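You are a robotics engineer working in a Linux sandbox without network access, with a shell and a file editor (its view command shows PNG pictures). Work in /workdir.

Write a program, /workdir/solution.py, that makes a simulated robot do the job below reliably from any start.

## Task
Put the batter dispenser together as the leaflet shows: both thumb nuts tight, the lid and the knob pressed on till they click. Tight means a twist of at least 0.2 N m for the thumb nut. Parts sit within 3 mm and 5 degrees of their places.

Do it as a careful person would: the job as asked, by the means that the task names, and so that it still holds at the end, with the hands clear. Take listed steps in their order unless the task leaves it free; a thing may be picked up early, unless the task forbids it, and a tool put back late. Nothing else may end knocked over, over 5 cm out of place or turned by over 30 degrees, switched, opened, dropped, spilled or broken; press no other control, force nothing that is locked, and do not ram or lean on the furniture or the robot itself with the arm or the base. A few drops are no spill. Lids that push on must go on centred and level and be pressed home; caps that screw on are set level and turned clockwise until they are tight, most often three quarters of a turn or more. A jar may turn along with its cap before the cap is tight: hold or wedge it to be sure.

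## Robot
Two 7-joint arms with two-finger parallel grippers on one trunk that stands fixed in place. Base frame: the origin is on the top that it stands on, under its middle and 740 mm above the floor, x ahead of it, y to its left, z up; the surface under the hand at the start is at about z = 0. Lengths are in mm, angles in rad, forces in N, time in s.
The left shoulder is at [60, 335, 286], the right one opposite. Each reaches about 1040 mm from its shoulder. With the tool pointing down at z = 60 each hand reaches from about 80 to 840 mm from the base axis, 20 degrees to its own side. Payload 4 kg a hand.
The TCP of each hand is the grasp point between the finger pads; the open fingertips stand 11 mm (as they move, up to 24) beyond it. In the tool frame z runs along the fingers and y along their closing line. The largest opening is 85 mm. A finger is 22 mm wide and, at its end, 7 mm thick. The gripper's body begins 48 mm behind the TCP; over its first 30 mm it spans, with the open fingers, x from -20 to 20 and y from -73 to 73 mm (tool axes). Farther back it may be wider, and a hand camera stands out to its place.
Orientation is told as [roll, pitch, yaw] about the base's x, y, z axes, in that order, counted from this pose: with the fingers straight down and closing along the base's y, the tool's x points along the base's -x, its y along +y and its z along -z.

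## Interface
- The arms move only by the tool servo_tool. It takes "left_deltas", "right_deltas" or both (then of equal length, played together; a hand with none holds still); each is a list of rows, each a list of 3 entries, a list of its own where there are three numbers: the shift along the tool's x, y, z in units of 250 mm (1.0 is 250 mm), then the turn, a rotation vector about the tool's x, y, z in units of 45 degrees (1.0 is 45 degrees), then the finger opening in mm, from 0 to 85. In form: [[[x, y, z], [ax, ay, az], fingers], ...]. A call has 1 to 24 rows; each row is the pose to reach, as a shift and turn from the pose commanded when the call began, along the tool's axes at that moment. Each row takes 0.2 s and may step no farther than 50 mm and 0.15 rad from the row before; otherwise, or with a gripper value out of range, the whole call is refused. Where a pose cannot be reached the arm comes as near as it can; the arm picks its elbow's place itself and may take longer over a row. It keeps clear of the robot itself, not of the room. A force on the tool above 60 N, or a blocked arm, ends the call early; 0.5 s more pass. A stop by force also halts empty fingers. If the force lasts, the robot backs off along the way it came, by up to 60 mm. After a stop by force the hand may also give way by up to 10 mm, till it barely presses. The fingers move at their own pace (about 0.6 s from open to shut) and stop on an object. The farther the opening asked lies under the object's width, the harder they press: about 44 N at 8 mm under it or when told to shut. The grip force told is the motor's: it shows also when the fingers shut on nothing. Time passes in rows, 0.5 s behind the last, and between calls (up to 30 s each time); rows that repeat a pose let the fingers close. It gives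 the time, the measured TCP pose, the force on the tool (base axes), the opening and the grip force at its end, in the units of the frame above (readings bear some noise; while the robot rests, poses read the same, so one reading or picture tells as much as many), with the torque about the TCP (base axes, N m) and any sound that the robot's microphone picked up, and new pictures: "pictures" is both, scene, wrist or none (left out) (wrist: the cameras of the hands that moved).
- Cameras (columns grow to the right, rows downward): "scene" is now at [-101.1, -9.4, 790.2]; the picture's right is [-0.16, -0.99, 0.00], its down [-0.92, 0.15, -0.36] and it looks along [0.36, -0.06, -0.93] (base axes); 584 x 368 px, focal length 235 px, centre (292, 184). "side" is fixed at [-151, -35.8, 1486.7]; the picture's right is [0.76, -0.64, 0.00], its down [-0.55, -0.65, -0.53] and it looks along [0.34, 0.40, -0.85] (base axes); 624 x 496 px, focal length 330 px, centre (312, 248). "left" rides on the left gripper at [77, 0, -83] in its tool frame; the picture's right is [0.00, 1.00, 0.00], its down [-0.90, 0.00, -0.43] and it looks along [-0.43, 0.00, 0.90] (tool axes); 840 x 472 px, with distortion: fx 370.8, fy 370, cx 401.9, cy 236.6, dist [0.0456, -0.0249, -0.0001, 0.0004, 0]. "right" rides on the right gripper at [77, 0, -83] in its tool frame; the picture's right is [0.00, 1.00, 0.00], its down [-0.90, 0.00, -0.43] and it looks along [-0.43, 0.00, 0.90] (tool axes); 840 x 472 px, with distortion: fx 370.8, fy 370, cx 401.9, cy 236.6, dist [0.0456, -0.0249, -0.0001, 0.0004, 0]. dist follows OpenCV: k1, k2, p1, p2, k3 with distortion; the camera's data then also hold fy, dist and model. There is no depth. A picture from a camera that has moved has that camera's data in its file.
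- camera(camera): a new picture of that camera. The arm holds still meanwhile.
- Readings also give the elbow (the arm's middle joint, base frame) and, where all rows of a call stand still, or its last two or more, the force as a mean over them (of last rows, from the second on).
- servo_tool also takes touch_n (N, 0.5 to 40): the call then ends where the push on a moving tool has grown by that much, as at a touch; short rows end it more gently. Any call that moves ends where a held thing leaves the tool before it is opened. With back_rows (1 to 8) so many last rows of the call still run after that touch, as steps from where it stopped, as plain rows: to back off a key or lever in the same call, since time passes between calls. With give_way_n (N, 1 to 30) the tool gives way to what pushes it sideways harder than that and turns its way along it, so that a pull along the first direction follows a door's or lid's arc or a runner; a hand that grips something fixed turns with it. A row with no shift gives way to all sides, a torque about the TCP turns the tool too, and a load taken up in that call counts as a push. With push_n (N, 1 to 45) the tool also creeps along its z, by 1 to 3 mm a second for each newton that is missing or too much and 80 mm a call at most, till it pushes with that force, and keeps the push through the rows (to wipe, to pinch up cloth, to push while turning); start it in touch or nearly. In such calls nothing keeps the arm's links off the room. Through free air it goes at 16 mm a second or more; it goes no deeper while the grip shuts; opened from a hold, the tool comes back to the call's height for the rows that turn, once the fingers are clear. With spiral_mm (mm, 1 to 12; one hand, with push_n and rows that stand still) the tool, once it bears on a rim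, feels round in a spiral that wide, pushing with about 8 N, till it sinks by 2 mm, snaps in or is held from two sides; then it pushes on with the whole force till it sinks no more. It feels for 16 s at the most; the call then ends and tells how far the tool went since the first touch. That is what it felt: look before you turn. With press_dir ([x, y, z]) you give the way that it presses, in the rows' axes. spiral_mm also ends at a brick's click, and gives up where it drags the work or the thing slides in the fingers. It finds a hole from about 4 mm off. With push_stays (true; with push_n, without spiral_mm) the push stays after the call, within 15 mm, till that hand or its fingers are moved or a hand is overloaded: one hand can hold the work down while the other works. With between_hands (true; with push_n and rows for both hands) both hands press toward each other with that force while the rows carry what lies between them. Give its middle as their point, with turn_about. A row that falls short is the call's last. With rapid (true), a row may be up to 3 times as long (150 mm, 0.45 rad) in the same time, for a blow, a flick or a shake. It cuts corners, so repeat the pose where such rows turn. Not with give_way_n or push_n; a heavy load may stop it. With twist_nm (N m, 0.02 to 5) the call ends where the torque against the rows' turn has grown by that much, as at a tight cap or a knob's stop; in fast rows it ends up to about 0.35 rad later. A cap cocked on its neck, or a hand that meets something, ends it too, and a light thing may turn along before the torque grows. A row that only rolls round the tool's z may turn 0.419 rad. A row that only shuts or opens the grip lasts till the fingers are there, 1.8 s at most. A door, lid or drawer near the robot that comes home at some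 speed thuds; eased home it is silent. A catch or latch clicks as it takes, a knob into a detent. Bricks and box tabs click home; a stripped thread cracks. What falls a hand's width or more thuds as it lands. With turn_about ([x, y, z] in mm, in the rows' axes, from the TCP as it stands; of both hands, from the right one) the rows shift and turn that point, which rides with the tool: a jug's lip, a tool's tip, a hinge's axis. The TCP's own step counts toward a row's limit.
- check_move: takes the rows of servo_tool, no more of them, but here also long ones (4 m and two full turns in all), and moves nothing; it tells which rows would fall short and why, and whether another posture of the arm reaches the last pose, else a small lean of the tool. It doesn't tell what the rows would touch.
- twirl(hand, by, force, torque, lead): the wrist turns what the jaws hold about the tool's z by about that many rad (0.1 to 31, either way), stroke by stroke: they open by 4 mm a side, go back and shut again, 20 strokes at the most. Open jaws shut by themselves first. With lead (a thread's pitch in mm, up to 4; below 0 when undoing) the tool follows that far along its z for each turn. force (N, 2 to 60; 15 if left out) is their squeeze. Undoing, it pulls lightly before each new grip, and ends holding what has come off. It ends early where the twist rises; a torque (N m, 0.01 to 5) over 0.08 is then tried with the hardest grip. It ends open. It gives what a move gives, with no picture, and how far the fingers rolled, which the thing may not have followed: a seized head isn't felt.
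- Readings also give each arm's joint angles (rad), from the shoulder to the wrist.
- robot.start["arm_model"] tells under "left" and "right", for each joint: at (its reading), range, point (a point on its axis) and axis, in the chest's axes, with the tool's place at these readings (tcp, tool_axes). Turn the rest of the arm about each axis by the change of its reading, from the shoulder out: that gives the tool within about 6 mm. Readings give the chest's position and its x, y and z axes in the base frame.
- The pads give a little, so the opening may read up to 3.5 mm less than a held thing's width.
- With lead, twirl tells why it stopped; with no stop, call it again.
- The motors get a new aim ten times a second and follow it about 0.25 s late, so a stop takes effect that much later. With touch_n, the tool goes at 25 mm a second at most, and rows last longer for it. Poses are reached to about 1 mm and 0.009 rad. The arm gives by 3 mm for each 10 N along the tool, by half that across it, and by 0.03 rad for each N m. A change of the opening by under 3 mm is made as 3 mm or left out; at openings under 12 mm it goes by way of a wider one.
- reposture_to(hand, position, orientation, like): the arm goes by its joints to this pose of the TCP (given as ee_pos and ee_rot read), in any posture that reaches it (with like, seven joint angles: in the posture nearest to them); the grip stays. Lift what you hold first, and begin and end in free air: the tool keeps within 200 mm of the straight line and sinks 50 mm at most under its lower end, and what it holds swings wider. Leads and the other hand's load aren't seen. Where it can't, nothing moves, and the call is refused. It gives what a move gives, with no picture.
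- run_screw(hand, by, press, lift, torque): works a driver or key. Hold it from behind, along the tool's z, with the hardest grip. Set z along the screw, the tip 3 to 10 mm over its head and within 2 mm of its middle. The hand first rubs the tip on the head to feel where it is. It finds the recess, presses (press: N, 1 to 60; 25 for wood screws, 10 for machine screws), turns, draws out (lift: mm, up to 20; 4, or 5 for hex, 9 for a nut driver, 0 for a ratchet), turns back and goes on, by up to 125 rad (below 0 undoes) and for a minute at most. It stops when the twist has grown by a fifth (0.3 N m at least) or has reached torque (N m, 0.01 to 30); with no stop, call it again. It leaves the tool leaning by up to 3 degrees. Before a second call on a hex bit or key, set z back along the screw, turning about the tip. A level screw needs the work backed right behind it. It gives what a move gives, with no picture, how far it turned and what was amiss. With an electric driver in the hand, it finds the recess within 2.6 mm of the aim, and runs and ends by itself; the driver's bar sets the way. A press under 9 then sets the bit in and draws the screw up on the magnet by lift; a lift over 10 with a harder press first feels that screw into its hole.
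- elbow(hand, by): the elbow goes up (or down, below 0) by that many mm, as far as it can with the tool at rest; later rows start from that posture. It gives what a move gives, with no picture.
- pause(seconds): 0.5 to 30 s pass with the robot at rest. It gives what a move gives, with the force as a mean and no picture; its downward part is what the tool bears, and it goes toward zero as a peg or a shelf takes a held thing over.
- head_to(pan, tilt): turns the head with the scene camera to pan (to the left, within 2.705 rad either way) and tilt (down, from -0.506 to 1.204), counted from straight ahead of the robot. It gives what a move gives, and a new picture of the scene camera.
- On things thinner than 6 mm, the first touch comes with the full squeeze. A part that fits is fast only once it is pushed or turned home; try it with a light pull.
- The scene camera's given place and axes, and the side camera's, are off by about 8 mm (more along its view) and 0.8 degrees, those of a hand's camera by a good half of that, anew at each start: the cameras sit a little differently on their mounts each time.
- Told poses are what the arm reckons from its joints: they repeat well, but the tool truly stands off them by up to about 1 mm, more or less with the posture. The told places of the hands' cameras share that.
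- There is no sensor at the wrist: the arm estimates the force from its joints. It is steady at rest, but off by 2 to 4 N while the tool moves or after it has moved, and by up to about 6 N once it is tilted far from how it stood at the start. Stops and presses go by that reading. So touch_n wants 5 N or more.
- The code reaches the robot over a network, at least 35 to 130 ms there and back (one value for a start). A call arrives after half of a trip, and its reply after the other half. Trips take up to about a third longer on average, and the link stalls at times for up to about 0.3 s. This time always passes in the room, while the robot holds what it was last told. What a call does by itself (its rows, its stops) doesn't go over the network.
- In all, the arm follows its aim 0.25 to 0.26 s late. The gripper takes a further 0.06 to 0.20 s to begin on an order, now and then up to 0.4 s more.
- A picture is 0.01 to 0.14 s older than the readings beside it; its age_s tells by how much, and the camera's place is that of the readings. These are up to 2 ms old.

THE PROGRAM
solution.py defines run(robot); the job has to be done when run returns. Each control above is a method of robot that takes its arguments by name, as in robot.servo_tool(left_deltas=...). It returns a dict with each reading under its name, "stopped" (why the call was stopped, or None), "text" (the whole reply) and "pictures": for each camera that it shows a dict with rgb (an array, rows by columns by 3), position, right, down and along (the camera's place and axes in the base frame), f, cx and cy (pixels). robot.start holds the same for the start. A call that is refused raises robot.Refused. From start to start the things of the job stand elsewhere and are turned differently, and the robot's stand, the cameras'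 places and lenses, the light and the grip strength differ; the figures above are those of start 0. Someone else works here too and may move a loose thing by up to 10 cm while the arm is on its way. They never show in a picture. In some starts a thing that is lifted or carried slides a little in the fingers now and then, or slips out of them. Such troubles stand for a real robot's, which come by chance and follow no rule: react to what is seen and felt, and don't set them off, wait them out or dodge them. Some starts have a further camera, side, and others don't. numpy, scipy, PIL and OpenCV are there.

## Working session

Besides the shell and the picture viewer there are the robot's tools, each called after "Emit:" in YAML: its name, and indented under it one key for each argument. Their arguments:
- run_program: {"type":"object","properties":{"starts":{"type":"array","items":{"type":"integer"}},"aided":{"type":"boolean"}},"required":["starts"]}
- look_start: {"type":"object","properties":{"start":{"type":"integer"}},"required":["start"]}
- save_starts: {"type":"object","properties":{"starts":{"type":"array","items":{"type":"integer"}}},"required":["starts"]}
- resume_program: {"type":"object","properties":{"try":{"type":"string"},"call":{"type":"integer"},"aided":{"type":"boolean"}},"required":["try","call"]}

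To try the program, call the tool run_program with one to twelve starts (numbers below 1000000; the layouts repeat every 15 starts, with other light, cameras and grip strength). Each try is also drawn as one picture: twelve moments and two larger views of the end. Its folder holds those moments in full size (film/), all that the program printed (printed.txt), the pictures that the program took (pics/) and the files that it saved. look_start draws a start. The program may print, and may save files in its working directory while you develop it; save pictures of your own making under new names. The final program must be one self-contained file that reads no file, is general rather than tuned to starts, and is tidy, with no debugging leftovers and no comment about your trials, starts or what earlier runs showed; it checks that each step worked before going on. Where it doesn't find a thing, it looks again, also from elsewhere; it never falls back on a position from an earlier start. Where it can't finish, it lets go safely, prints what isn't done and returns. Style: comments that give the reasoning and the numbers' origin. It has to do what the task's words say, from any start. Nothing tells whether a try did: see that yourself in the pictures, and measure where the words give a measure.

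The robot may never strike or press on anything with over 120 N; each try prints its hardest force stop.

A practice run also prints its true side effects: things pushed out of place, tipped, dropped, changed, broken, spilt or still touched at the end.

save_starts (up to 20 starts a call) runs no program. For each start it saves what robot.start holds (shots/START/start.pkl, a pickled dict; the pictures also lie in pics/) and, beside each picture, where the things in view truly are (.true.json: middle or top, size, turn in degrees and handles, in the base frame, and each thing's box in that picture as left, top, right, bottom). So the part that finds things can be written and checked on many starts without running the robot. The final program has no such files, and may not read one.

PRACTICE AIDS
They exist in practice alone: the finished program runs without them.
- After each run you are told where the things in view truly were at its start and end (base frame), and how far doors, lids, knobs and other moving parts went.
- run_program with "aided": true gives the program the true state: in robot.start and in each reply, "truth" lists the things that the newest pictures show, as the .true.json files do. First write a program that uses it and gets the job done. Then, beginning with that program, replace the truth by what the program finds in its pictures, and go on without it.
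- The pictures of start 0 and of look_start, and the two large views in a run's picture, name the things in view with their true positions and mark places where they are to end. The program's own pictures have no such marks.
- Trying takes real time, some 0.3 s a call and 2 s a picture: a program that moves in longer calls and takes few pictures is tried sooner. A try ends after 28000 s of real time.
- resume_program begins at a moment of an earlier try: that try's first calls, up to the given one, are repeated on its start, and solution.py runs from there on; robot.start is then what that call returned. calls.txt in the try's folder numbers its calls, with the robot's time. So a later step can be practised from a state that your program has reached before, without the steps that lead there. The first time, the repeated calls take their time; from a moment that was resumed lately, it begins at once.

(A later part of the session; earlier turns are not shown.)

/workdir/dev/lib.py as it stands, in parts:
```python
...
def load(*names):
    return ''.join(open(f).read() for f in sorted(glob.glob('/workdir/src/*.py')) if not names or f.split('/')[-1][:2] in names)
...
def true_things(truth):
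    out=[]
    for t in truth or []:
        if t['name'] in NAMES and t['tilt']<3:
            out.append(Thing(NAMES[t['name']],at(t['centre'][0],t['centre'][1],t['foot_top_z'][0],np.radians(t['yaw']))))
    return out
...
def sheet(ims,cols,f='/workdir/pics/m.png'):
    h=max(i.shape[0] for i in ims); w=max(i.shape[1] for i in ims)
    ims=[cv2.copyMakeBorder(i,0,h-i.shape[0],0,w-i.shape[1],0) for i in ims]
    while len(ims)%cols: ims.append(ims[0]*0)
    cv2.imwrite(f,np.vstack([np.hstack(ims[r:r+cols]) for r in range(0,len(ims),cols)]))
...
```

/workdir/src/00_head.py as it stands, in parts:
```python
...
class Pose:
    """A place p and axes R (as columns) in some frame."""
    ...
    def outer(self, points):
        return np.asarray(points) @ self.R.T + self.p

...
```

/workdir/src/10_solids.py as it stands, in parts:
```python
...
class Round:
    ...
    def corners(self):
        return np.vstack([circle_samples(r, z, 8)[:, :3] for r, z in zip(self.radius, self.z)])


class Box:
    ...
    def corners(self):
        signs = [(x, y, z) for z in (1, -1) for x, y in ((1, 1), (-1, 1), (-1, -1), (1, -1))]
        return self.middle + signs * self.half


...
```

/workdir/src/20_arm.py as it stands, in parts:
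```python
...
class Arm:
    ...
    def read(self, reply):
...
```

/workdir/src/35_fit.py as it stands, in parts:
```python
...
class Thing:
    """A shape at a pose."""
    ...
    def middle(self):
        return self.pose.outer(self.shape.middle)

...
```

```bash
cd /workdir && cat src/35_fit.py src/40_find.py; cat dev/lib.py dev/rec.py dev/survey.py dev/pr.sh
```

```text
# ---------------------------------------------------------------- fitting shapes to pictures

class Thing:
    """A shape at a pose."""

    def __init__(self, name, pose=None, shape=None):
        self.name, self.pose, self.shape = name, pose, shape or SHAPES[name]

    @property
    def middle(self):
        return self.pose.outer(self.shape.middle)

    def distance(self, points):
        return self.shape.distance(self.pose.inner(points))

    def nudge(self, step):
        """Shift by the first three numbers and turn about the middle by the last three."""
        self.pose = self.pose.turned(step[3:], self.middle).shifted(step[:3])


class Edges:
    """The edge points of a thing that one view shows, and where the picture has them."""

    def __init__(self, view, thing, others):
        eye = thing.pose.inner(view.camera.p)
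        self.pixel = np.linalg.norm(eye - thing.shape.middle) / view.lens[0, 0]
        points, ways = thing.shape.edges(eye, max(4 * self.pixel, thing.shape.radius / 40))
        shown = view.shows(thing.pose.outer(points), [thing])
        whole = view.shows(thing.pose.outer(points), [thing], anywhere=True).sum()
        shown[shown] = view.shows(thing.pose.outer(points[shown]), others)
        self.view, self.thing, self.points, self.ways = view, thing, points[shown], ways[shown]
        self.share = shown.sum() / max(whole, 1) if shown.sum() >= 8 else 0.0

    def lay_out(self):
        """Project the points, and note by how many pixels each moves across its edge per mm
        and per rad of the thing, and of the camera on its mount."""
        view, pose, camera = self.view, self.thing.pose, self.view.camera
        points = pose.outer(self.points)
        self.pixels = view.project(points)
        self.along = unit(view.project(points + 0.1 * self.ways @ pose.R.T) - self.pixels)
        self.normal = self.along[:, ::-1] * (-1, 1)
        shift = np.stack([((view.project(points + 0.1 * axis) - self.pixels) * self.normal).sum(1)
                          for axis in np.eye(3)], 1) / 0.1
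        self.by_thing = np.c_[shift, np.cross(points - self.thing.middle, shift)]
        self.by_mount = -np.c_[shift @ camera.R, np.cross(points - camera.p, shift) @ camera.R]

    def slopes(self, reach):
        """The picture's slope across each edge, in half pixels from -reach to reach."""
        offsets = np.arange(-2 * reach - 1, 2 * reach + 2) / 2
        line = self.pixels[:, None] + self.normal[:, None] * offsets[:, None]
        tone = sum(self.view.sample(self.view.tone, line + k * self.along[:, None])
                   for k in (-1.5, 0, 1.5)) / 3
        free = self.view.sample(self.view.free, line[:, 1:-1])
        return np.linalg.norm(tone[:, 2:] - tone[:, :-2], axis=2) * free

    def peaks(self, reach):
        """For each point, how far off its edge lies (pixels), and how much that counts."""
        self.lay_out()
        slopes = self.slopes(reach + 1)
        left, here, right = slopes[:, :-2], slopes[:, 1:-1], slopes[:, 2:]
        offsets = np.arange(-2 * reach - 1, 2 * reach + 2) / 2
        merit = here * (here >= right) * (here > left) * np.exp(-0.5 * (offsets / reach) ** 2)
        best = np.arange(len(merit)), merit.argmax(1)
        left, here, right = left[best], here[best], right[best]
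        miss = offsets[best[1]] + 0.25 * (left - right) / np.minimum(left - 2 * here + right, -1e-6)
        miss = np.where(merit[best] > 0, miss, reach)
        sharp = ramp(here - 1.5 * self.view.grain, 0, 0.5) * (merit[best] > 0)
        return miss, sharp / (1 + (1.5 * miss / reach) ** 2) ** 2

    def support(self):
        """The share of the points that lie on an edge of the picture."""
        return float(self.peaks(2)[1].mean())


# Steps spread evenly over six dimensions, for the rough search of a fit.
TRIALS = np.vstack([np.zeros(6), np.random.default_rng(0).uniform(-1, 1, (1200, 6))])

# The errors of neighbouring edge points go together, so a whole view counts only as much as
# 25 points that are each good to half a pixel.
VIEW_WEIGHT = 25 / 0.5 ** 2


def fit(thing, views, others, spread, axes=np.eye(3)):
    """Move the thing onto its edges in the views; return the support that it finds (0 to 1).

    spread tells how far it may be off: three shifts (mm) and three turns (rad) along axes.
    """
    basis = np.kron(np.eye(2), axes) * spread
    moved = np.zeros(6)

    def sightings():
        return [e for e in (Edges(view, thing, others) for view in views) if e.share > 0.15]

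    edges = sightings()
    for scale in (1.0, 0.3) if edges else ():
        merit = 0
        for e in edges:
            e.lay_out()
            moves = (scale * TRIALS) @ (e.by_thing @ basis).T
            reach = int(min(np.abs(moves).max(), 60)) + 2
            sharp = np.sqrt(ramp(e.slopes(reach) - e.view.grain, 0, 2)).astype(np.float32)
            sharp = cv2.GaussianBlur(sharp, (0, 1), 0.5 + reach / 6)
            columns = np.rint(2 * (moves + reach)).astype(int).clip(0, 4 * reach)
            merit = merit + e.share * sharp[np.arange(len(sharp)), columns].mean(1)
        step = scale * TRIALS[np.argmax(merit * (1 - 0.02 * scale * (TRIALS ** 2).sum(1)))]
        thing.nudge(basis @ step)
        moved += step
    edges = sightings()
    for reach in (3, 2, 2, 2) if edges else ():
        normal, pull = np.eye(6), -moved
        for e in edges:
            miss, weight = e.peaks(reach)
            rows, weight = e.by_thing @ basis, weight * VIEW_WEIGHT * e.share / len(weight)
            normal, pull = normal + rows.T * weight @ rows, pull + rows.T @ (weight * miss)
        step = np.linalg.solve(normal, pull)
        thing.nudge(basis @ step)
        moved += step
    return float(np.mean([e.support() for e in edges])) if edges else 0.0


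def calibrate(arms, things, views, others, reaches):
    """Adjust the cameras' mounts and the things' places on the table until all views agree."""
    size = 6 * len(arms) + 3 * len(things)
    # The mounts are told to within about 5 mm and half a degree.
    prior = np.r_[np.tile([5.0] * 3 + [0.01] * 3, len(arms)), np.tile([10, 10, 0.1], len(things))]
    for count, reach in enumerate(reaches):
        if count % 3 == 0:
            edges = [Edges(view, thing, [t for t in others if t is not thing])
                     for view in views if view.arm in arms for thing in things]
        normal, pull = np.diag(prior ** -2.0), np.zeros(size)
        pull[:6 * len(arms)] = -np.concatenate([arm.mount for arm in arms])
        pull /= prior ** 2
        for e in (e for e in edges if e.share > 0.4):
            miss, weight = e.peaks(reach)
            rows, weight = np.zeros((len(miss), size)), weight * VIEW_WEIGHT * e.share / len(miss)
            first = 6 * arms.index(e.view.arm)
            rows[:, first:first + 6] = e.by_mount
            first = 6 * len(arms) + 3 * things.index(e.thing)
            rows[:, first:first + 3] = e.by_thing[:, [0, 1, 5]]
            normal, pull = normal + rows.T * weight @ rows, pull + rows.T @ (weight * miss)
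        step = np.linalg.solve(normal, pull)
        for arm, change in zip(arms, step[:6 * len(arms)].reshape(-1, 6)):
            arm.mount += change
        for thing, (x, y, yaw) in zip(things, step[6 * len(arms):].reshape(-1, 3)):
            thing.nudge(np.array([x, y, 0, 0, 0, yaw]))


# ---------------------------------------------------------------- finding things on the table

COLOURS = {
    "stand": "grey", "tray": "black", "grid": "white", "bridge": "grey", "nut": "black",
    "nozzle": "teal", "ring": "red", "hopper": "grey", "strainer": "white", "rod": "grey",
    "spring": "grey", "lid": "teal", "knob": "black", "block": "wood", "leaflet": "grey"}
OBLONG = ("stand", "tray", "grid", "bridge", "block", "rest", "leaflet")
CELL = 2.0  # mm, of the maps of the table


def is_round(name, pose):
    """Whether turning the thing about the vertical leaves it looking the same."""
    return name not in OBLONG and abs(pose.R[2, 2]) > 0.98


def from_above(views, colour, corner, size, cell, height):
    """A map of a colour at this height, as the mean of the views that show each cell."""
    total, count = np.zeros((2, size[1], size[0]), np.float32)
    for view in views:
        camera = view.camera
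        plane = np.c_[(cell, 0, 0), (0, cell, 0), np.r_[corner, height] - camera.p]
        seen, value = (cv2.warpPerspective(image, view.lens @ camera.R.T @ plane, size,
                                           flags=cv2.INTER_LINEAR | cv2.WARP_INVERSE_MAP)
                       for image in (view.unhidden, view.layers[colour]))
        total, count = total + seen * value, count + seen
    return total / np.maximum(count, 0.5)


def candidates(name, rest, views, area, count):
    """The poses in area (a polygon) where the thing's outline best covers its own colour."""
    shape = SHAPES[name]
    cell = max(CELL, shape.radius / 30)
    corner = area.min(0) - shape.radius
    size = tuple(((area.max(0) + shape.radius - corner) / cell).astype(int).tolist())
    # From above, the outline is that of the widest section.
    corners = rest.outer(shape.corners)
    middle = rest.outer(shape.middle) * (1, 1, 0)
    wide = np.hypot(*(corners - middle)[:, :2].T)
    colour = from_above(views, COLOURS[name], corner, size, cell,
                        corners[wide > 0.97 * wide.max(), 2].max())
    half = int(wide.max() / cell) + 7
    yaws = [0.0] if is_round(name, rest) else np.arange(0, np.pi, 0.07 if name == "rod" else 0.13)
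    merits = []
    for yaw in yaws:
        body = np.zeros((2 * half + 1,) * 2, np.float32)
        for solid in shape.solids:
            outline = ((rest * solid.place).outer(solid.corners()) - middle) @ about_z(yaw).T
            outline = np.rint(outline[:, :2] / cell + half).astype(np.int32)
            cv2.fillConvexPoly(body, cv2.convexHull(outline), 1)
        halo = cv2.dilate(body, None, iterations=5) - cv2.dilate(body, None)
        merits.append(cv2.filter2D(colour, -1, body / body.sum() - halo / halo.sum()))
    allowed = cv2.fillConvexPoly(np.zeros_like(colour), ((area - corner) / cell).astype(np.int32), 1)
    best, found = np.max(merits, 0) * allowed, []
    while len(found) < count and best.max() > 0.15:
        row, column = np.unravel_index(best.argmax(), best.shape)
        yaw = yaws[np.argmax([merit[row, column] for merit in merits])]
        found.append((float(best.max()), at(*corner + cell * np.array([column, row]), yaw=yaw), middle))
        cv2.circle(best, (int(column), int(row)), int(max(15, wide.max() / 2) / cell), 0, -1)
    return found


def judge(thing, views, others, reach):
    """Fit the thing in the views that show it best, each by itself; return the mean support."""
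    sightings = sorted((Edges(view, thing, others) for view in views),
                       key=lambda e: -e.share ** 2 / e.pixel)
    spin = 0 if is_round(thing.name, thing.pose) else 0.1
    copies, supports = [], []
    for e in sightings[:3]:
        if e.share > 0.3:
            copies.append(Thing(thing.name, thing.pose))
            supports.append(fit(copies[-1], [e.view], others, (reach, reach, 0, 0, 0, spin)))
    if not copies:
        return 0.0
    yaw = np.mean([wrap(copy.pose.yaw - thing.pose.yaw) for copy in copies])
    shift = np.mean([copy.middle for copy in copies], 0) - thing.middle
    thing.nudge(np.r_[shift, UP * yaw])
    scatter = np.mean([np.linalg.norm(copy.middle - thing.middle) for copy in copies])
    return float(np.mean(supports))
import pickle,glob,sys,time,types
def load(*names):
    return ''.join(open(f).read() for f in sorted(glob.glob('/workdir/src/*.py')) if not names or f.split('/')[-1][:2] in names)
exec(load())
np.set_printoptions(suppress=True,precision=2,linewidth=200)
NAMES={'dispenser stand':'stand','drip tray':'tray','drip grid':'grid','bridge plate':'bridge','nozzle':'nozzle','seal ring':'ring','hopper':'hopper','strainer':'strainer','valve rod':'rod','spring':'spring','thumb nut':'nut','hopper lid':'lid','lift knob':'knob','leaflet':'leaflet','drying block':'block','wooden rest':'rest'}
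class FakeRobot:
    Refused=Exception
    def __init__(s,start): s.start=start
def fake_arm(read,side,mount):
    read=dict(read); read.setdefault('text',''); read.setdefault('stopped',None)
    a=Arm(FakeRobot(read),side); a.mount=mount; return a
def entry_view(e,mounts):
    p=dict(e['pic'])
    if 'png' in p: p['rgb']=cv2.imdecode(p['png'],1)
    v=View(p,fake_arm(e['read'],e['cam'],mounts[e['cam']]) if e['cam'] in('left','right') else None); v.entry=e; v.rgb=p['rgb']; return v
def newmounts(): return {'left':np.zeros(6),'right':np.zeros(6)}
def log(run): return pickle.load(open(glob.glob(f'/workdir/runs/{run}*/log.pkl')[0],'rb'))
def true_things(truth):
    out=[]
    for t in truth or []:
        if t['name'] in NAMES and t['tilt']<3:
            out.append(Thing(NAMES[t['name']],at(t['centre'][0],t['centre'][1],t['foot_top_z'][0],np.radians(t['yaw']))))
    return out
def shot_views(n):
    import json
    s=pickle.load(open(f'/workdir/shots/{n}/start.pkl','rb')); out=[]
    for cam in('left','right','scene'):
        d=json.load(open(f'/workdir/shots/{n}/pics/000_{cam}.true.json')); d=d if isinstance(d,list) else d['things']
        out.append(entry_view(dict(pic=s['pictures'][cam],cam=cam,read=s,truth=d),newmounts()))
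    return out
def draw(v,things,sc=2,c=None,half=None,mask=True,hidden=()):
    im=np.clip((v.tone**2-8)[...,::-1]*1.25,0,255).astype(np.uint8)
    if mask:
        cs,_=cv2.findContours((v.free>0.5).astype(np.uint8),cv2.RETR_LIST,cv2.CHAIN_APPROX_NONE); cv2.drawContours(im,cs,-1,(255,0,255),1)
    im=cv2.resize(im,None,fx=sc,fy=sc,interpolation=cv2.INTER_CUBIC)
    for t in things:
        P,T=t.shape.edges(t.pose.inner(v.camera.p),max(1.5,np.linalg.norm(t.middle-v.camera.p)/80)); P=t.pose.outer(P); P=P[v.shows(P,list(things)+list(hidden))]
        for u in v.project(P): cv2.circle(im,tuple(np.round((u+.5)*sc-.5).astype(int)),1,(0,255,255),-1)
    if c is not None:
        u=v.project(np.array(c,float))*sc; im=cv2.getRectSubPix(im,(2*half,2*half),(float(u[0]),float(u[1])))
    return im
def sheet(ims,cols,f='/workdir/pics/m.png'):
    h=max(i.shape[0] for i in ims); w=max(i.shape[1] for i in ims)
    ims=[cv2.copyMakeBorder(i,0,h-i.shape[0],0,w-i.shape[1],0) for i in ims]
    while len(ims)%cols: ims.append(ims[0]*0)
    cv2.imwrite(f,np.vstack([np.hstack(ims[r:r+cols]) for r in range(0,len(ims),cols)]))
def refine(views,poses,make,x0,others=lambda v:[],reaches=(3,3,2,2,2,2),prior=0.3):
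    x=np.array(x0,float)
    for w in reaches:
        A=np.eye(len(x))*prior; b=prior*(np.array(x0)-x)
        for v,po in zip(views,poses):
            t=Thing('x',po,make(x)); e=Edges(v,t,others(v))
            if e.share<0.2: continue
            eye=po.inner(v.camera.p); sp=max(4*e.pixel,t.shape.radius/40); P=t.shape.edges(eye,sp)[0]
            idx=np.array([np.abs(P-q).sum(1).argmin() for q in e.points]); miss,wt=e.peaks(w); J=[]
            for k in range(len(x)):
                for eps in(1e-4,-1e-4):
                    y=x.copy(); y[k]+=eps; Q=make(y).edges(eye,sp)[0]
                    if len(Q)==len(P): break
                J.append((((Q-P)[idx]@po.R.T)*e.by_thing[:,:3]).sum(1)/eps if len(Q)==len(P) else 0*miss)
            J=np.array(J).T; A+=J.T*wt@J; b+=J.T@(wt*miss)
        x+=np.linalg.solve(A,b)
    return x


# ---- development recorder
import pickle, time, traceback
class Recorder:
    def __init__(s, robot):
        s._r=robot; s.start=robot.start; s.Refused=robot.Refused; s.log=[]; s.n=0; s.last=dict(robot.start); s.truth={}; s.tag=''
        s._truth(robot.start)
    def _truth(s,d):
        for t in d.get('truth') or []:
            s.truth[t['name']]=t
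    def __getattr__(s,name):
        f=getattr(s._r,name)
        def call(**kw):
            s.n+=1
            d=f(**kw); s._truth(d)
            s.last.update({k:v for k,v in d.items() if k not in('pictures','truth')})
            for l in d['text'].split('\n'):
                if not l.startswith(('t:','left_','right_','chest','head pan','left joints','right joints','truth')) and l.strip(): print('   [%d] NOTE'%s.n,l.split('; the commanded')[0][:220])
            for cam,p in (d.get('pictures') or {}).items():
                q=dict(p); q['png']=cv2.imencode('.png',q.pop('rgb'))[1]
                s.log.append(dict(n=s.n,cam=cam,pic=q,truth=d.get('truth'),tag=s.tag,read={k:v for k,v in s.last.items() if k not in('pictures','text','arm_model','truth')}))
            return d
        return call
    def save(s): pickle.dump(s.log,open('log.pkl','wb'))
def run(robot):
    r=Recorder(robot); np.set_printoptions(suppress=True,precision=2,linewidth=200)
    arms=[Arm(r,'left'),Arm(r,'right')]
    def polar(a,az,rad,z,lean,rel=np.pi):
        az=np.radians(az)*a.mirror
        return Pose(a.shoulder*(1,1,0)+level(az)*rad+UP*z,tool_axes(az+rel,np.radians(lean)))
    for a in arms:
        a.line_to(a.tool.raised(max(0,360-a.tool.p[2])))
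    for a in arms[::-1]:
        try: a.swing_to(polar(a,75,380,380,0))
        except Trouble as e: print(e)
    for a in arms:
        for az,rad,z,lean in [(25,450,360,0),(25,700,400,42),(-10,700,400,42),(-10,450,360,0),(-40,700,400,42),(-45,450,360,0),(-70,400,360,15)]:
            try:
                t=polar(a,az,rad,z,lean); q=a.posture(t)
                a.swing_to(t); print(a.side,az,rad,'t',r.last['t'],a.joints-q, a.links(a.joints)[2].p-a.tool.p); p0=a.tool.p; a.picture(); print('   creep',a.tool.p-p0)
            except Trouble as e: print(e)
        try: a.swing_to(polar(a,75,380,380,0))
        except Trouble as e: print(e)
    r.head_to(pan=0.0,tilt=1.2)
    r.save()
sed 's/ q \[.*\] stopped.*//; s/ rot \[[^]]*\]//; s/; the commanded pose now.*//' $1/printed.txt | cut -c 1-250
```

View /workdir/start0/pics/000_scene.png

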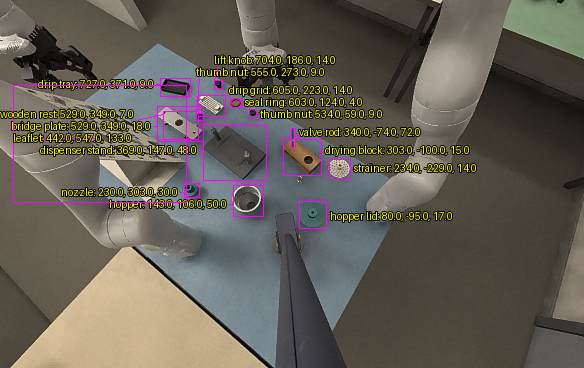

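```bash
cd /workdir && cat dev/base1.py dev/exp2.py dev/exp3.py dev/exp4.py; ls runs/009_start0 runs/009_start0/film | head -40
```

```text
import numpy as np, cv2, json, time, pickle
from scipy.spatial.transform import Rotation as Rot
np.set_printoptions(suppress=True,precision=2,linewidth=200)
R0=np.diag([-1.,1,-1])
def rpy2R(r): return Rot.from_euler('xyz',r).as_matrix()@R0
def R2rpy(R): return Rot.from_matrix(R@R0).as_euler('xyz')
def down(yaw,pitch=0,roll=0): return rpy2R([roll,pitch,yaw])
def wrap(a): return (a+np.pi)%(2*np.pi)-np.pi
def yawof(R): return np.arctan2(-R[0,1],R[1,1])
def Rz(a): return Rot.from_rotvec([0,0,a]).as_matrix()
TRUTH={}
LOG=[]
class Arm:
    def __init__(s,robot,side):
        s.r=robot; s.side=side; s.sync(robot.start); s.gap=min(85,robot.start[side+'_finger_gap'])
        s.base=np.array([60,330. if side=='left' else -330]); s.sg=-1 if side=='left' else 1
    def sync(s,d):
        s.last=d
        s.p=np.array(d[s.side+'_ee_pos'],float); s.R=rpy2R(d[s.side+'_ee_rot']); s.q=d[s.side+'_joint angles']
        s.F=np.array(d[s.side+'_contact_force']); s.width=d[s.side+'_finger_gap']
        for t in d.get('truth',[]) or []:
            TRUTH[t['name']]=t
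    def rows(s,poses,**kw):
        rows=[]
        for p,R,g in poses:
            rows.append([list(map(float,s.R.T@(p-s.p)/250)),list(map(float,Rot.from_matrix(s.R.T@R).as_rotvec()/(np.pi/4))),float(g)])
        d=s.r.servo_tool(**{s.side+'_deltas':rows},**kw)
        s.gap=poses[-1][2]; s.sync(d); s.notes(d)
        return d
    def notes(s,d):
        for l in d['text'].split('\n'):
            if not l.startswith(('t:','left_','right_','chest','head pan','left joints','right joints','truth')): print('   NOTE',l[:300])
    def play(s,poses,**kw):
        while poses:
            d=s.rows(poses[:20],**kw); poses=poses[20:]
            if d['stopped'] or 'out of reach' in d['text']: break
        return d
    def move(s,p=None,R=None,gap=None,step=40,astep=0.13,hold=0,**kw):
        p=s.p.copy() if p is None else np.array(p,float); R=s.R if R is None else R; gap=s.gap if gap is None else gap
        rv=Rot.from_matrix(s.R.T@R).as_rotvec()
        n=max(1,int(np.ceil(max(np.linalg.norm(p-s.p)/step,np.linalg.norm(rv)/astep))))
        poses=[(s.p+(p-s.p)*k/n,s.R@Rot.from_rotvec(rv*k/n).as_matrix(),gap) for k in range(1,n+1)]
        poses+=[poses[-1]]*hold
        return s.play(poses,**kw)
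    def az(s,p): return np.arctan2(p[1]-s.base[1],p[0]-s.base[0])
    def goto(s,p,R):
        p=np.array(p,float)
        y0=yawof(s.R); y1=yawof(R); da=wrap(s.az(p)-s.az(s.p))
        best=((y1-s.az(p))%(2*np.pi))-((y0-s.az(s.p))%(2*np.pi))+da
        T0=Rot.from_matrix(Rz(-y0)@s.R@R0).as_rotvec(); T1=Rot.from_matrix(Rz(-y1)@R@R0).as_rotvec()
        r0=np.linalg.norm(s.p[:2]-s.base); r1=np.linalg.norm(p[:2]-s.base); a0=s.az(s.p)
        n=max(1,int(np.ceil(max((abs(best)+np.linalg.norm(T1-T0))/0.13,np.linalg.norm([r1-r0,da*max(r0,r1),p[2]-s.p[2]])/42))))
        poses=[]
        for k in range(1,n+1):
            u=k/n; r=r0+(r1-r0)*u; a=a0+da*u
            poses.append((np.r_[s.base+r*np.array([np.cos(a),np.sin(a)]),s.p[2]+(p[2]-s.p[2])*u],Rz(y0+best*u)@Rot.from_rotvec(T0+(T1-T0)*u).as_matrix()@R0,s.gap))
        return s.play(poses)
    def grip(s,g): return s.rows([(s.p,s.R,g)])
    def snap(s,tag='',cam=None):
        cam=cam or s.side
        d=s.r.camera(camera=cam)
        LOG.append(dict(tag=tag,cam=cam,pic=d['pictures'][cam],truth=d.get('truth'),read={k:v for k,v in s.last.items() if k not in('pictures','text')}))
        return d['pictures'][cam]
    def show(s,tag=''):
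        d=s.last; k=s.side
        print(tag,'t',d['t'],'pos',d[k+'_ee_pos'],'rot',d[k+'_ee_rot'],'F',d[k+'_contact_force'],'M',d[k+'_moment'],'gap',d[k+'_finger_gap'],'grip',d[k+'_grip_force'],'q',d[k+'_joint angles'],'stopped',d['stopped'])
def view(target,yaw,el,dist):
    a=np.array([np.cos(yaw)*np.sin(el),np.sin(yaw)*np.sin(el),-np.cos(el)])
    R=down(yaw,-(el-np.radians(25.5)))
    return np.array(target)-a*dist-R@np.array([77,0,-83]),R
def savelog(): pickle.dump(LOG,open('log.pkl','wb'))
def planar(A,p,R):
    v=np.array(p)-R[:,2]*309.5-np.r_[A.base,285.8]; r=np.hypot(v[0],v[1]); d=np.hypot(r,v[2]); az=np.arctan2(v[1],v[0])
    q4=np.arccos(np.clip((d*d-420.8**2-314.3**2)/(2*420.8*314.3),-1,1)); q2=np.arctan2(r,v[2])-np.arctan2(314.3*np.sin(q4),420.8+314.3*np.cos(q4))
    return [A.sg*az,q2,0,q4,0,np.pi-q2-q4,A.sg*((yawof(R)-az)%(2*np.pi)-np.pi)]
def jump(A,p,R):
    q=planar(A,p,R); t=A.last['t']
    try:
        d=A.r.reposture_to(hand=A.side,position=list(map(float,p)),orientation=list(map(float,R2rpy(R))),like=list(map(float,q)))
        A.sync(d); A.notes(d); print('   jump %.1f s'%(d['t']-t),'err',A.p-p,np.array(A.q)-q)
    except A.r.Refused as e: print('REFUSED',e)
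def tip(g): return min(24,11+np.sqrt(57.05**2-(g/2-5)**2)-43)
def tr(n):
    t=TRUTH[n]; print('     truth',n,t['centre'],t['foot_top_z'],t['yaw'],t['tilt'])
def pick(A,xy,z,yaw,open_,shut,h=200):
    A.move(A.p+[0,0,max(0,h-A.p[2])]); A.gap=open_
    jump(A,[xy[0],xy[1],h],down(yaw)); A.move([xy[0],xy[1],z+40],down(yaw),hold=1); A.move([xy[0],xy[1],z],down(yaw),step=15,hold=1); A.show('at')
    A.grip(shut); A.show('grip'); A.move(A.p+[0,0,45],step=15,hold=2); A.show('lifted'); A.snap('held')
def place(A,xy,z,yaw,open_,name,h=200,over=25,release=True):
    A.move(A.p+[0,0,max(0,h-A.p[2])])
    jump(A,[xy[0],xy[1],h],down(yaw)); A.move([xy[0],xy[1],z+over],down(yaw),hold=1); A.move([xy[0],xy[1],z+over],down(yaw),hold=2); A.show('over'); A.snap('over '+name); tr(name)
    A.move([xy[0],xy[1],z-4],down(yaw),step=3,touch_n=7); A.show('down %.1f'%z); 
    if release:
        A.grip(open_); A.move(A.p+[0,0,50],step=15); A.snap('after '+name); tr(name)

def run(robot):
    L=Arm(robot,'left'); Rr=Arm(robot,'right'); rad=np.radians
    c=np.array([369,147.]); a=rad(42); u=np.array([np.cos(a),np.sin(a)])
    L.grip(40); L.move(L.p+[0,0,60])
    pick(L,(534,59),5+24,2.8,40,0); place(L,c-u*82,29+85+6,2.6,36,'thumb nut',release=False)
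    for i in range(4):
        d=robot.twirl(hand='left',by=31.0,force=15,torque=0.3,lead=1.25); L.sync(d); L.notes(d); L.show('twirl'); L.gap=L.width; print([t for t in d.get('truth',[]) if 'nut' in t['name']])
        if d['stopped']: break
    L.grip(40); L.move(L.p+[0,0,80]); L.snap('nut')
    jump(L,[600,350,250],down(3.0))
    jump(Rr,[230,200,250],down(-1.8))
    for yaw,el in ((-1.8,25),(-.3,5),(2.6,25),(1.8,55)):
        p,R=view([230,303,30],yaw,rad(el),190); jump(Rr,p+[0,0,60],R); Rr.move(p,R,hold=2); Rr.snap('nozzle'); Rr.move(p+[0,0,60])
    pick(Rr,(230,303),42+24,-1.8,45,0,h=220); place(Rr,c,66+86-28,-1.8,40,'nozzle',h=220)
    jump(Rr,[200,-500,300],down(-3.0))
    pick(L,(603,124),1.5+tip(42),a+np.pi/2,56,40); L.grip(0); L.show('hard'); L.snap('held'); place(L,c,24.3+94,a+np.pi/2,52,'seal ring',over=40)
    savelog()
def tip(g): return min(24,11+np.sqrt(57.05**2-(g/2-5)**2)-43)
def tr(n):
    t=TRUTH[n]; print('     truth',n,t['centre'],t['foot_top_z'],t['yaw'],t['tilt'])
def pick(A,xy,z,yaw,open_,shut,h=200):
    A.move(A.p+[0,0,max(0,h-A.p[2])]); A.gap=open_
    jump(A,[xy[0],xy[1],h],down(yaw)); A.move([xy[0],xy[1],z+40],down(yaw),hold=1); A.move([xy[0],xy[1],z],down(yaw),step=15,hold=1); A.show('at')
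    A.grip(shut); A.show('grip'); A.move(A.p+[0,0,45],step=15,hold=2); A.show('lifted'); A.snap('held')
def place(A,xy,z,yaw,open_,name,h=200,over=25,release=True):
    A.move(A.p+[0,0,max(0,h-A.p[2])])
    jump(A,[xy[0],xy[1],h],down(yaw)); A.move([xy[0],xy[1],z+over],down(yaw),hold=1); A.move([xy[0],xy[1],z+over],down(yaw),hold=2); A.show('over'); A.snap('over '+name); tr(name)
    A.move([xy[0],xy[1],z-4],down(yaw),step=3,touch_n=7); A.show('down %.1f'%z); 
    if release:
        A.grip(open_); A.move(A.p+[0,0,50],step=15); A.snap('after '+name); tr(name)


def run(robot):
    L=Arm(robot,'left'); Rr=Arm(robot,'right'); rad=np.radians
    c=np.array([369,146.]); a=rad(42); u=np.array([np.cos(a),np.sin(a)])
    L.snap('x')
    pick(L,(603,124),1.5+tip(42),a+np.pi/2,56,39.5);  place(L,c,24.3+96,a+np.pi/2,52,'seal ring',over=40)
    y=2.6; e=np.array([-np.sin(y),np.cos(y)])*-41.6
    pick(L,np.array([143,106])+e,80+24,y,24,0,h=260); place(L,c+e,104+104,y,20,'hopper',h=280,over=30)
    pick(L,(234,-229),12+24,1.5,36,0,h=280); place(L,c,36+154,2.3,26,'strainer',h=280,over=65)
    pick(L,(340,-74),120+24,1.8,30,0,h=280); place(L,c,144+109,2.3,20,'valve rod',h=360,over=90)
    L.move(L.p+[0,0,30])
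    pick(L,(212,-76),14+24,1.8,30,11,h=320); place(L,c,38+195,2.3,24,'spring',h=320,over=70)
    pick(L,(80,-95),14+24,-2.5,44,0,h=320); place(L,c,38+197,2.3,40,'hopper lid',h=320,over=70,release=False)
    d=L.rows([(L.p,L.R,0)]*12,push_n=25); L.show('push'); tr('hopper lid')
    L.grip(44); L.move(L.p+[0,0,70]); L.snap('lid'); tr('hopper lid'); tr('valve rod')
    pick(L,(704,186),12+24,2.5,44,0,h=250); L.move(L.p+[0,0,150]); jump(L,[500,150,320],down(2.4)); place(L,c,36+237,2.3,40,'lift knob',h=320,over=35,release=False)
    d=L.rows([(L.p,L.R,0)]*12,push_n=25); L.show('push'); tr('lift knob')
    L.grip(44); L.move(L.p+[0,0,70]); L.snap('knob')
    for yaw,el in ((2.3,45),(-2,45)):
        p,R=view([369,146,170],yaw,rad(el),300); jump(L,p,R); L.snap('end')
    for n in TRUTH: tr(n)
    savelog()
def tip(g): return min(24,11+np.sqrt(57.05**2-(g/2-5)**2)-43)
def tr(n):
    t=TRUTH[n]; print('     truth',n,t['centre'],t['foot_top_z'],t['yaw'],t['tilt'])
def pick(A,xy,z,yaw,open_,shut,h=200):
    A.move(A.p+[0,0,max(0,h-A.p[2])]); A.gap=open_
    jump(A,[xy[0],xy[1],h],down(yaw)); A.move([xy[0],xy[1],z+40],down(yaw),hold=1); A.move([xy[0],xy[1],z],down(yaw),step=15,hold=1); A.show('at')
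    A.grip(shut); A.show('grip'); A.move(A.p+[0,0,45],step=15,hold=2); A.show('lifted'); A.snap('held')
def place(A,xy,z,yaw,open_,name,h=200,over=25,release=True):
    A.move(A.p+[0,0,max(0,h-A.p[2])])
    jump(A,[xy[0],xy[1],h],down(yaw)); A.move([xy[0],xy[1],z+over],down(yaw),hold=1); A.move([xy[0],xy[1],z+over],down(yaw),hold=2); A.show('over'); A.snap('over '+name); tr(name)
    A.move([xy[0],xy[1],z-4],down(yaw),step=3,touch_n=7); A.show('down %.1f'%z); 
    for k in range(3):
        if A.p[2]<z+3: break
        d=A.rows([(A.p,A.R,A.gap)]*4,push_n=10,spiral_mm=4); A.show('spiral'); A.snap('spiral'); tr(name)
    if release:
        A.grip(open_); A.move(A.p+[0,0,50],step=15); A.snap('after '+name); tr(name)
def run(robot):
    L=Arm(robot,'left'); Rr=Arm(robot,'right'); rad=np.radians
    c=np.array([369,146.])
    L.snap('x')
    pick(L,(234,-229),12+24,1.5,36,0,h=280); place(L,c,36+154,2.3,26,'strainer',h=280,over=65)
    c=np.array([370,147.])
    pick(L,(340,-74),120+24,1.8,30,0,h=280); place(L,c,144+109,2.3,20,'valve rod',h=360,over=90)
    L.move(L.p+[0,0,30])
    pick(L,(212,-76),14+24,1.8,30,11,h=320); place(L,c,38+185,2.3,24,'spring',h=320,over=80)
    pick(L,(80,-95),14+24,-2.5,44,0,h=320); place(L,c,38+217,2.3,40,'hopper lid',h=320,over=50,release=False)
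    for k in range(14):
        L.move(L.p+[0,0,-2],hold=2); L.show('step')
        if L.F[2]>40: break
    L.snap('x');tr('hopper lid')
    L.grip(44); L.move(L.p+[0,0,70]); L.snap('lid'); tr('hopper lid'); tr('valve rod')
    pick(L,(704,186),12+24,2.5,44,0,h=250); L.move(L.p+[0,0,150]); jump(L,[500,150,320],down(2.4)); place(L,c,36+250,2.3,40,'lift knob',h=320,over=25,release=False)
    for k in range(14):
        L.move(L.p+[0,0,-2],hold=2); L.show('step')
        if L.F[2]>40: break
    L.grip(44); L.move(L.p+[0,0,70]); L.snap('knob')
    for yaw,el in ((2.3,45),(-2,45)):
        p,R=view([369,146,170],yaw,rad(el),300); jump(L,p,R); L.snap('end')
    for n in TRUTH: tr(n)
    savelog()
runs/009_start0:
calls.txt
film
film.png
log.pkl
pics
printed.txt
solution.py

runs/009_start0/film:
00_554s.png
01_587s.png
02_620s.png
03_620s.png
04_667s.png
05_704s.png
06_741s.png
07_782s.png
08_824s.png
09_824s.png
10_868s.png
11_875s.png
```

```bash
cd /workdir && cat > /tmp/lay.py <<'E'
import json,glob
NAMES={'dispenser stand':'stand','drip tray':'tray','drip grid':'grid','bridge plate':'bridge','nozzle':'nozzle','seal ring':'ring','hopper':'hopper','strainer':'strainer','valve rod':'rod','spring':'spring','thumb nut':'nut','hopper lid':'lid','lift knob':'knob','leaflet':'leaflet','drying block':'block','wooden rest':'rest'}
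import matplotlib
E
python -c "import matplotlib; print(matplotlib.__version__)"; ls shots/0 shots/0/pics; python -c "
import json
d=json.load(open('/workdir/shots/0/pics/000_scene.true.json'))
d=d if isinstance(d,list) else d['things']
for t in d: print(t)
"
```

```text
shots/0:
pics
start.pkl

shots/0/pics:
000_left.json
000_left.png
000_left.true.json
000_right.json
000_right.png
000_right.true.json
000_scene.json
000_scene.png
000_scene.true.json
000_side.json
000_side.png
000_side.true.json
{'name': 'dispenser stand', 'centre': [369.0, 147.0, 48.0], 'size': [210.0, 130.0, 95.0], 'yaw': 42.0, 'tilt': 0, 'foot_top_z': [0.0, 95.0], 'box': [203, 125, 266, 180]}
{'name': 'drip tray', 'centre': [727.0, 371.0, 9.0], 'size': [110.0, 58.0, 18.0], 'yaw': -114.0, 'tilt': 0, 'foot_top_z': [0.0, 18.0], 'box': [160, 78, 190, 96]}
{'name': 'drip grid', 'centre': [605.0, 223.0, 14.0], 'size': [100.0, 48.0, 28.0], 'yaw': 43.0, 'tilt': 0, 'foot_top_z': [0.0, 28.0], 'box': [198, 95, 225, 116]}
{'name': 'bridge plate', 'centre': [529.0, 349.0, 18.0], 'size': [200.0, 54.0, 8.0], 'yaw': 45.0, 'tilt': 0, 'foot_top_z': [14.0, 22.0], 'box': [157, 106, 203, 141]}
{'name': 'nozzle', 'centre': [230.0, 303.0, 30.0], 'size': [48.0, 48.0, 60.0], 'yaw': 110.0, 'tilt': 0, 'foot_top_z': [0.0, 60.0], 'box': [184, 183, 199, 197]}
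{'name': 'seal ring', 'centre': [603.0, 124.0, 4.0], 'size': [42.0, 42.0, 8.0], 'yaw': -65.0, 'tilt': 0, 'foot_top_z': [0.0, 8.0], 'box': [230, 98, 241, 107]}
{'name': 'hopper', 'centre': [143.0, 106.0, 50.0], 'size': [88.0, 88.0, 100.0], 'yaw': -136.0, 'tilt': 0, 'foot_top_z': [0.0, 100.0], 'box': [233, 185, 263, 216]}
{'name': 'strainer', 'centre': [234.0, -229.0, 14.0], 'size': [77.0, 77.0, 28.0], 'yaw': 128.0, 'tilt': 0, 'foot_top_z': [0.0, 28.0], 'box': [329, 159, 350, 178]}
{'name': 'valve rod', 'centre': [340.0, -74.0, 72.0], 'size': [16.0, 16.0, 144.0], 'yaw': 35.0, 'tilt': 0, 'foot_top_z': [0.0, 144.0], 'box': [291, 128, 295, 147]}
{'name': 'thumb nut', 'centre': [555.0, 273.0, 9.0], 'size': [26.0, 26.0, 18.0], 'yaw': 77.0, 'tilt': 0, 'foot_top_z': [0.0, 18.0], 'box': [196, 113, 203, 120]}
{'name': 'thumb nut', 'centre': [534.0, 59.0, 9.0], 'size': [26.0, 26.0, 18.0], 'yaw': 36.0, 'tilt': 0, 'foot_top_z': [0.0, 18.0], 'box': [249, 109, 256, 116]}
{'name': 'hopper lid', 'centre': [80.0, -95.0, 17.0], 'size': [91.0, 91.0, 33.0], 'yaw': 161.0, 'tilt': 0, 'foot_top_z': [0.0, 33.0], 'box': [299, 201, 326, 228]}
{'name': 'lift knob', 'centre': [704.0, 186.0, 14.0], 'size': [28.0, 28.0, 28.0], 'yaw': 11.0, 'tilt': 0, 'foot_top_z': [0.0, 28.0], 'box': [214, 80, 222, 89]}
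{'name': 'leaflet', 'centre': [442.0, 547.0, 133.0], 'size': [420.0, 193.0, 265.0], 'yaw': 44.0, 'tilt': 0, 'foot_top_z': [0.0, 265.0], 'box': [13, 85, 186, 202]}
{'name': 'drying block', 'centre': [303.0, -100.0, 15.0], 'size': [140.0, 60.0, 30.0], 'yaw': 35.0, 'tilt': 0, 'foot_top_z': [0.0, 30.0], 'box': [283, 139, 321, 175]}
{'name': 'wooden rest', 'centre': [529.0, 349.0, 7.0], 'size': [120.0, 72.0, 14.0], 'yaw': 45.0, 'tilt': 0, 'foot_top_z': [0.0, 14.0], 'box': [163, 111, 198, 139]}Traceback (most recent call last):
  File "<string>", line 1, in <module>
    import matplotlib; print(matplotlib.__version__)
    ^^^^^^^^^^^^^^^^^
ModuleNotFoundError: No module named 'matplotlib'
```

```bash
cd /workdir && cat > dev/layouts.py <<'E'
exec(open('/workdir/dev/lib.py').read())
import json
def layout(n):
    seen={}
    for f in glob.glob(f'/workdir/shots/{n}/pics/*.true.json'):
        d=json.load(open(f)); d=d if isinstance(d,list) else d['things']
        for t in d: seen[(t['name'],tuple(t['centre']))]=t
    return true_things(list(seen.values()))
if __name__=='__main__':
    ims=[]
    for n in range(15):
        im=np.full((330,380,3),255,np.uint8)
        px=lambda p:np.int32(np.c_[190-p[:,1]/4.4,260-p[:,0]/4.4])
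        T=layout(n)
        for t in T+[Thing('t',Pose(),TRUNK)]:
            for s in t.shape.solids:
                cv2.polylines(im,[cv2.convexHull(px((t.pose*s.place).outer(s.corners())))],True,(0,0,0) if t.name!='t' else (0,0,255),1)
            if t.name not in('t','rest'): cv2.putText(im,t.name[:3],tuple(px(t.middle[None])[0]+(3,-3)),0,0.33,(200,0,0))
        cv2.putText(im,f'{n} ({len(T)})',(5,15),0,0.5,(0,0,0)); im[-1]=0; im[:,-1]=0
        ims.append(im)
    sheet(ims,5)
E
python dev/layouts.py
```

```text
(no output)
```

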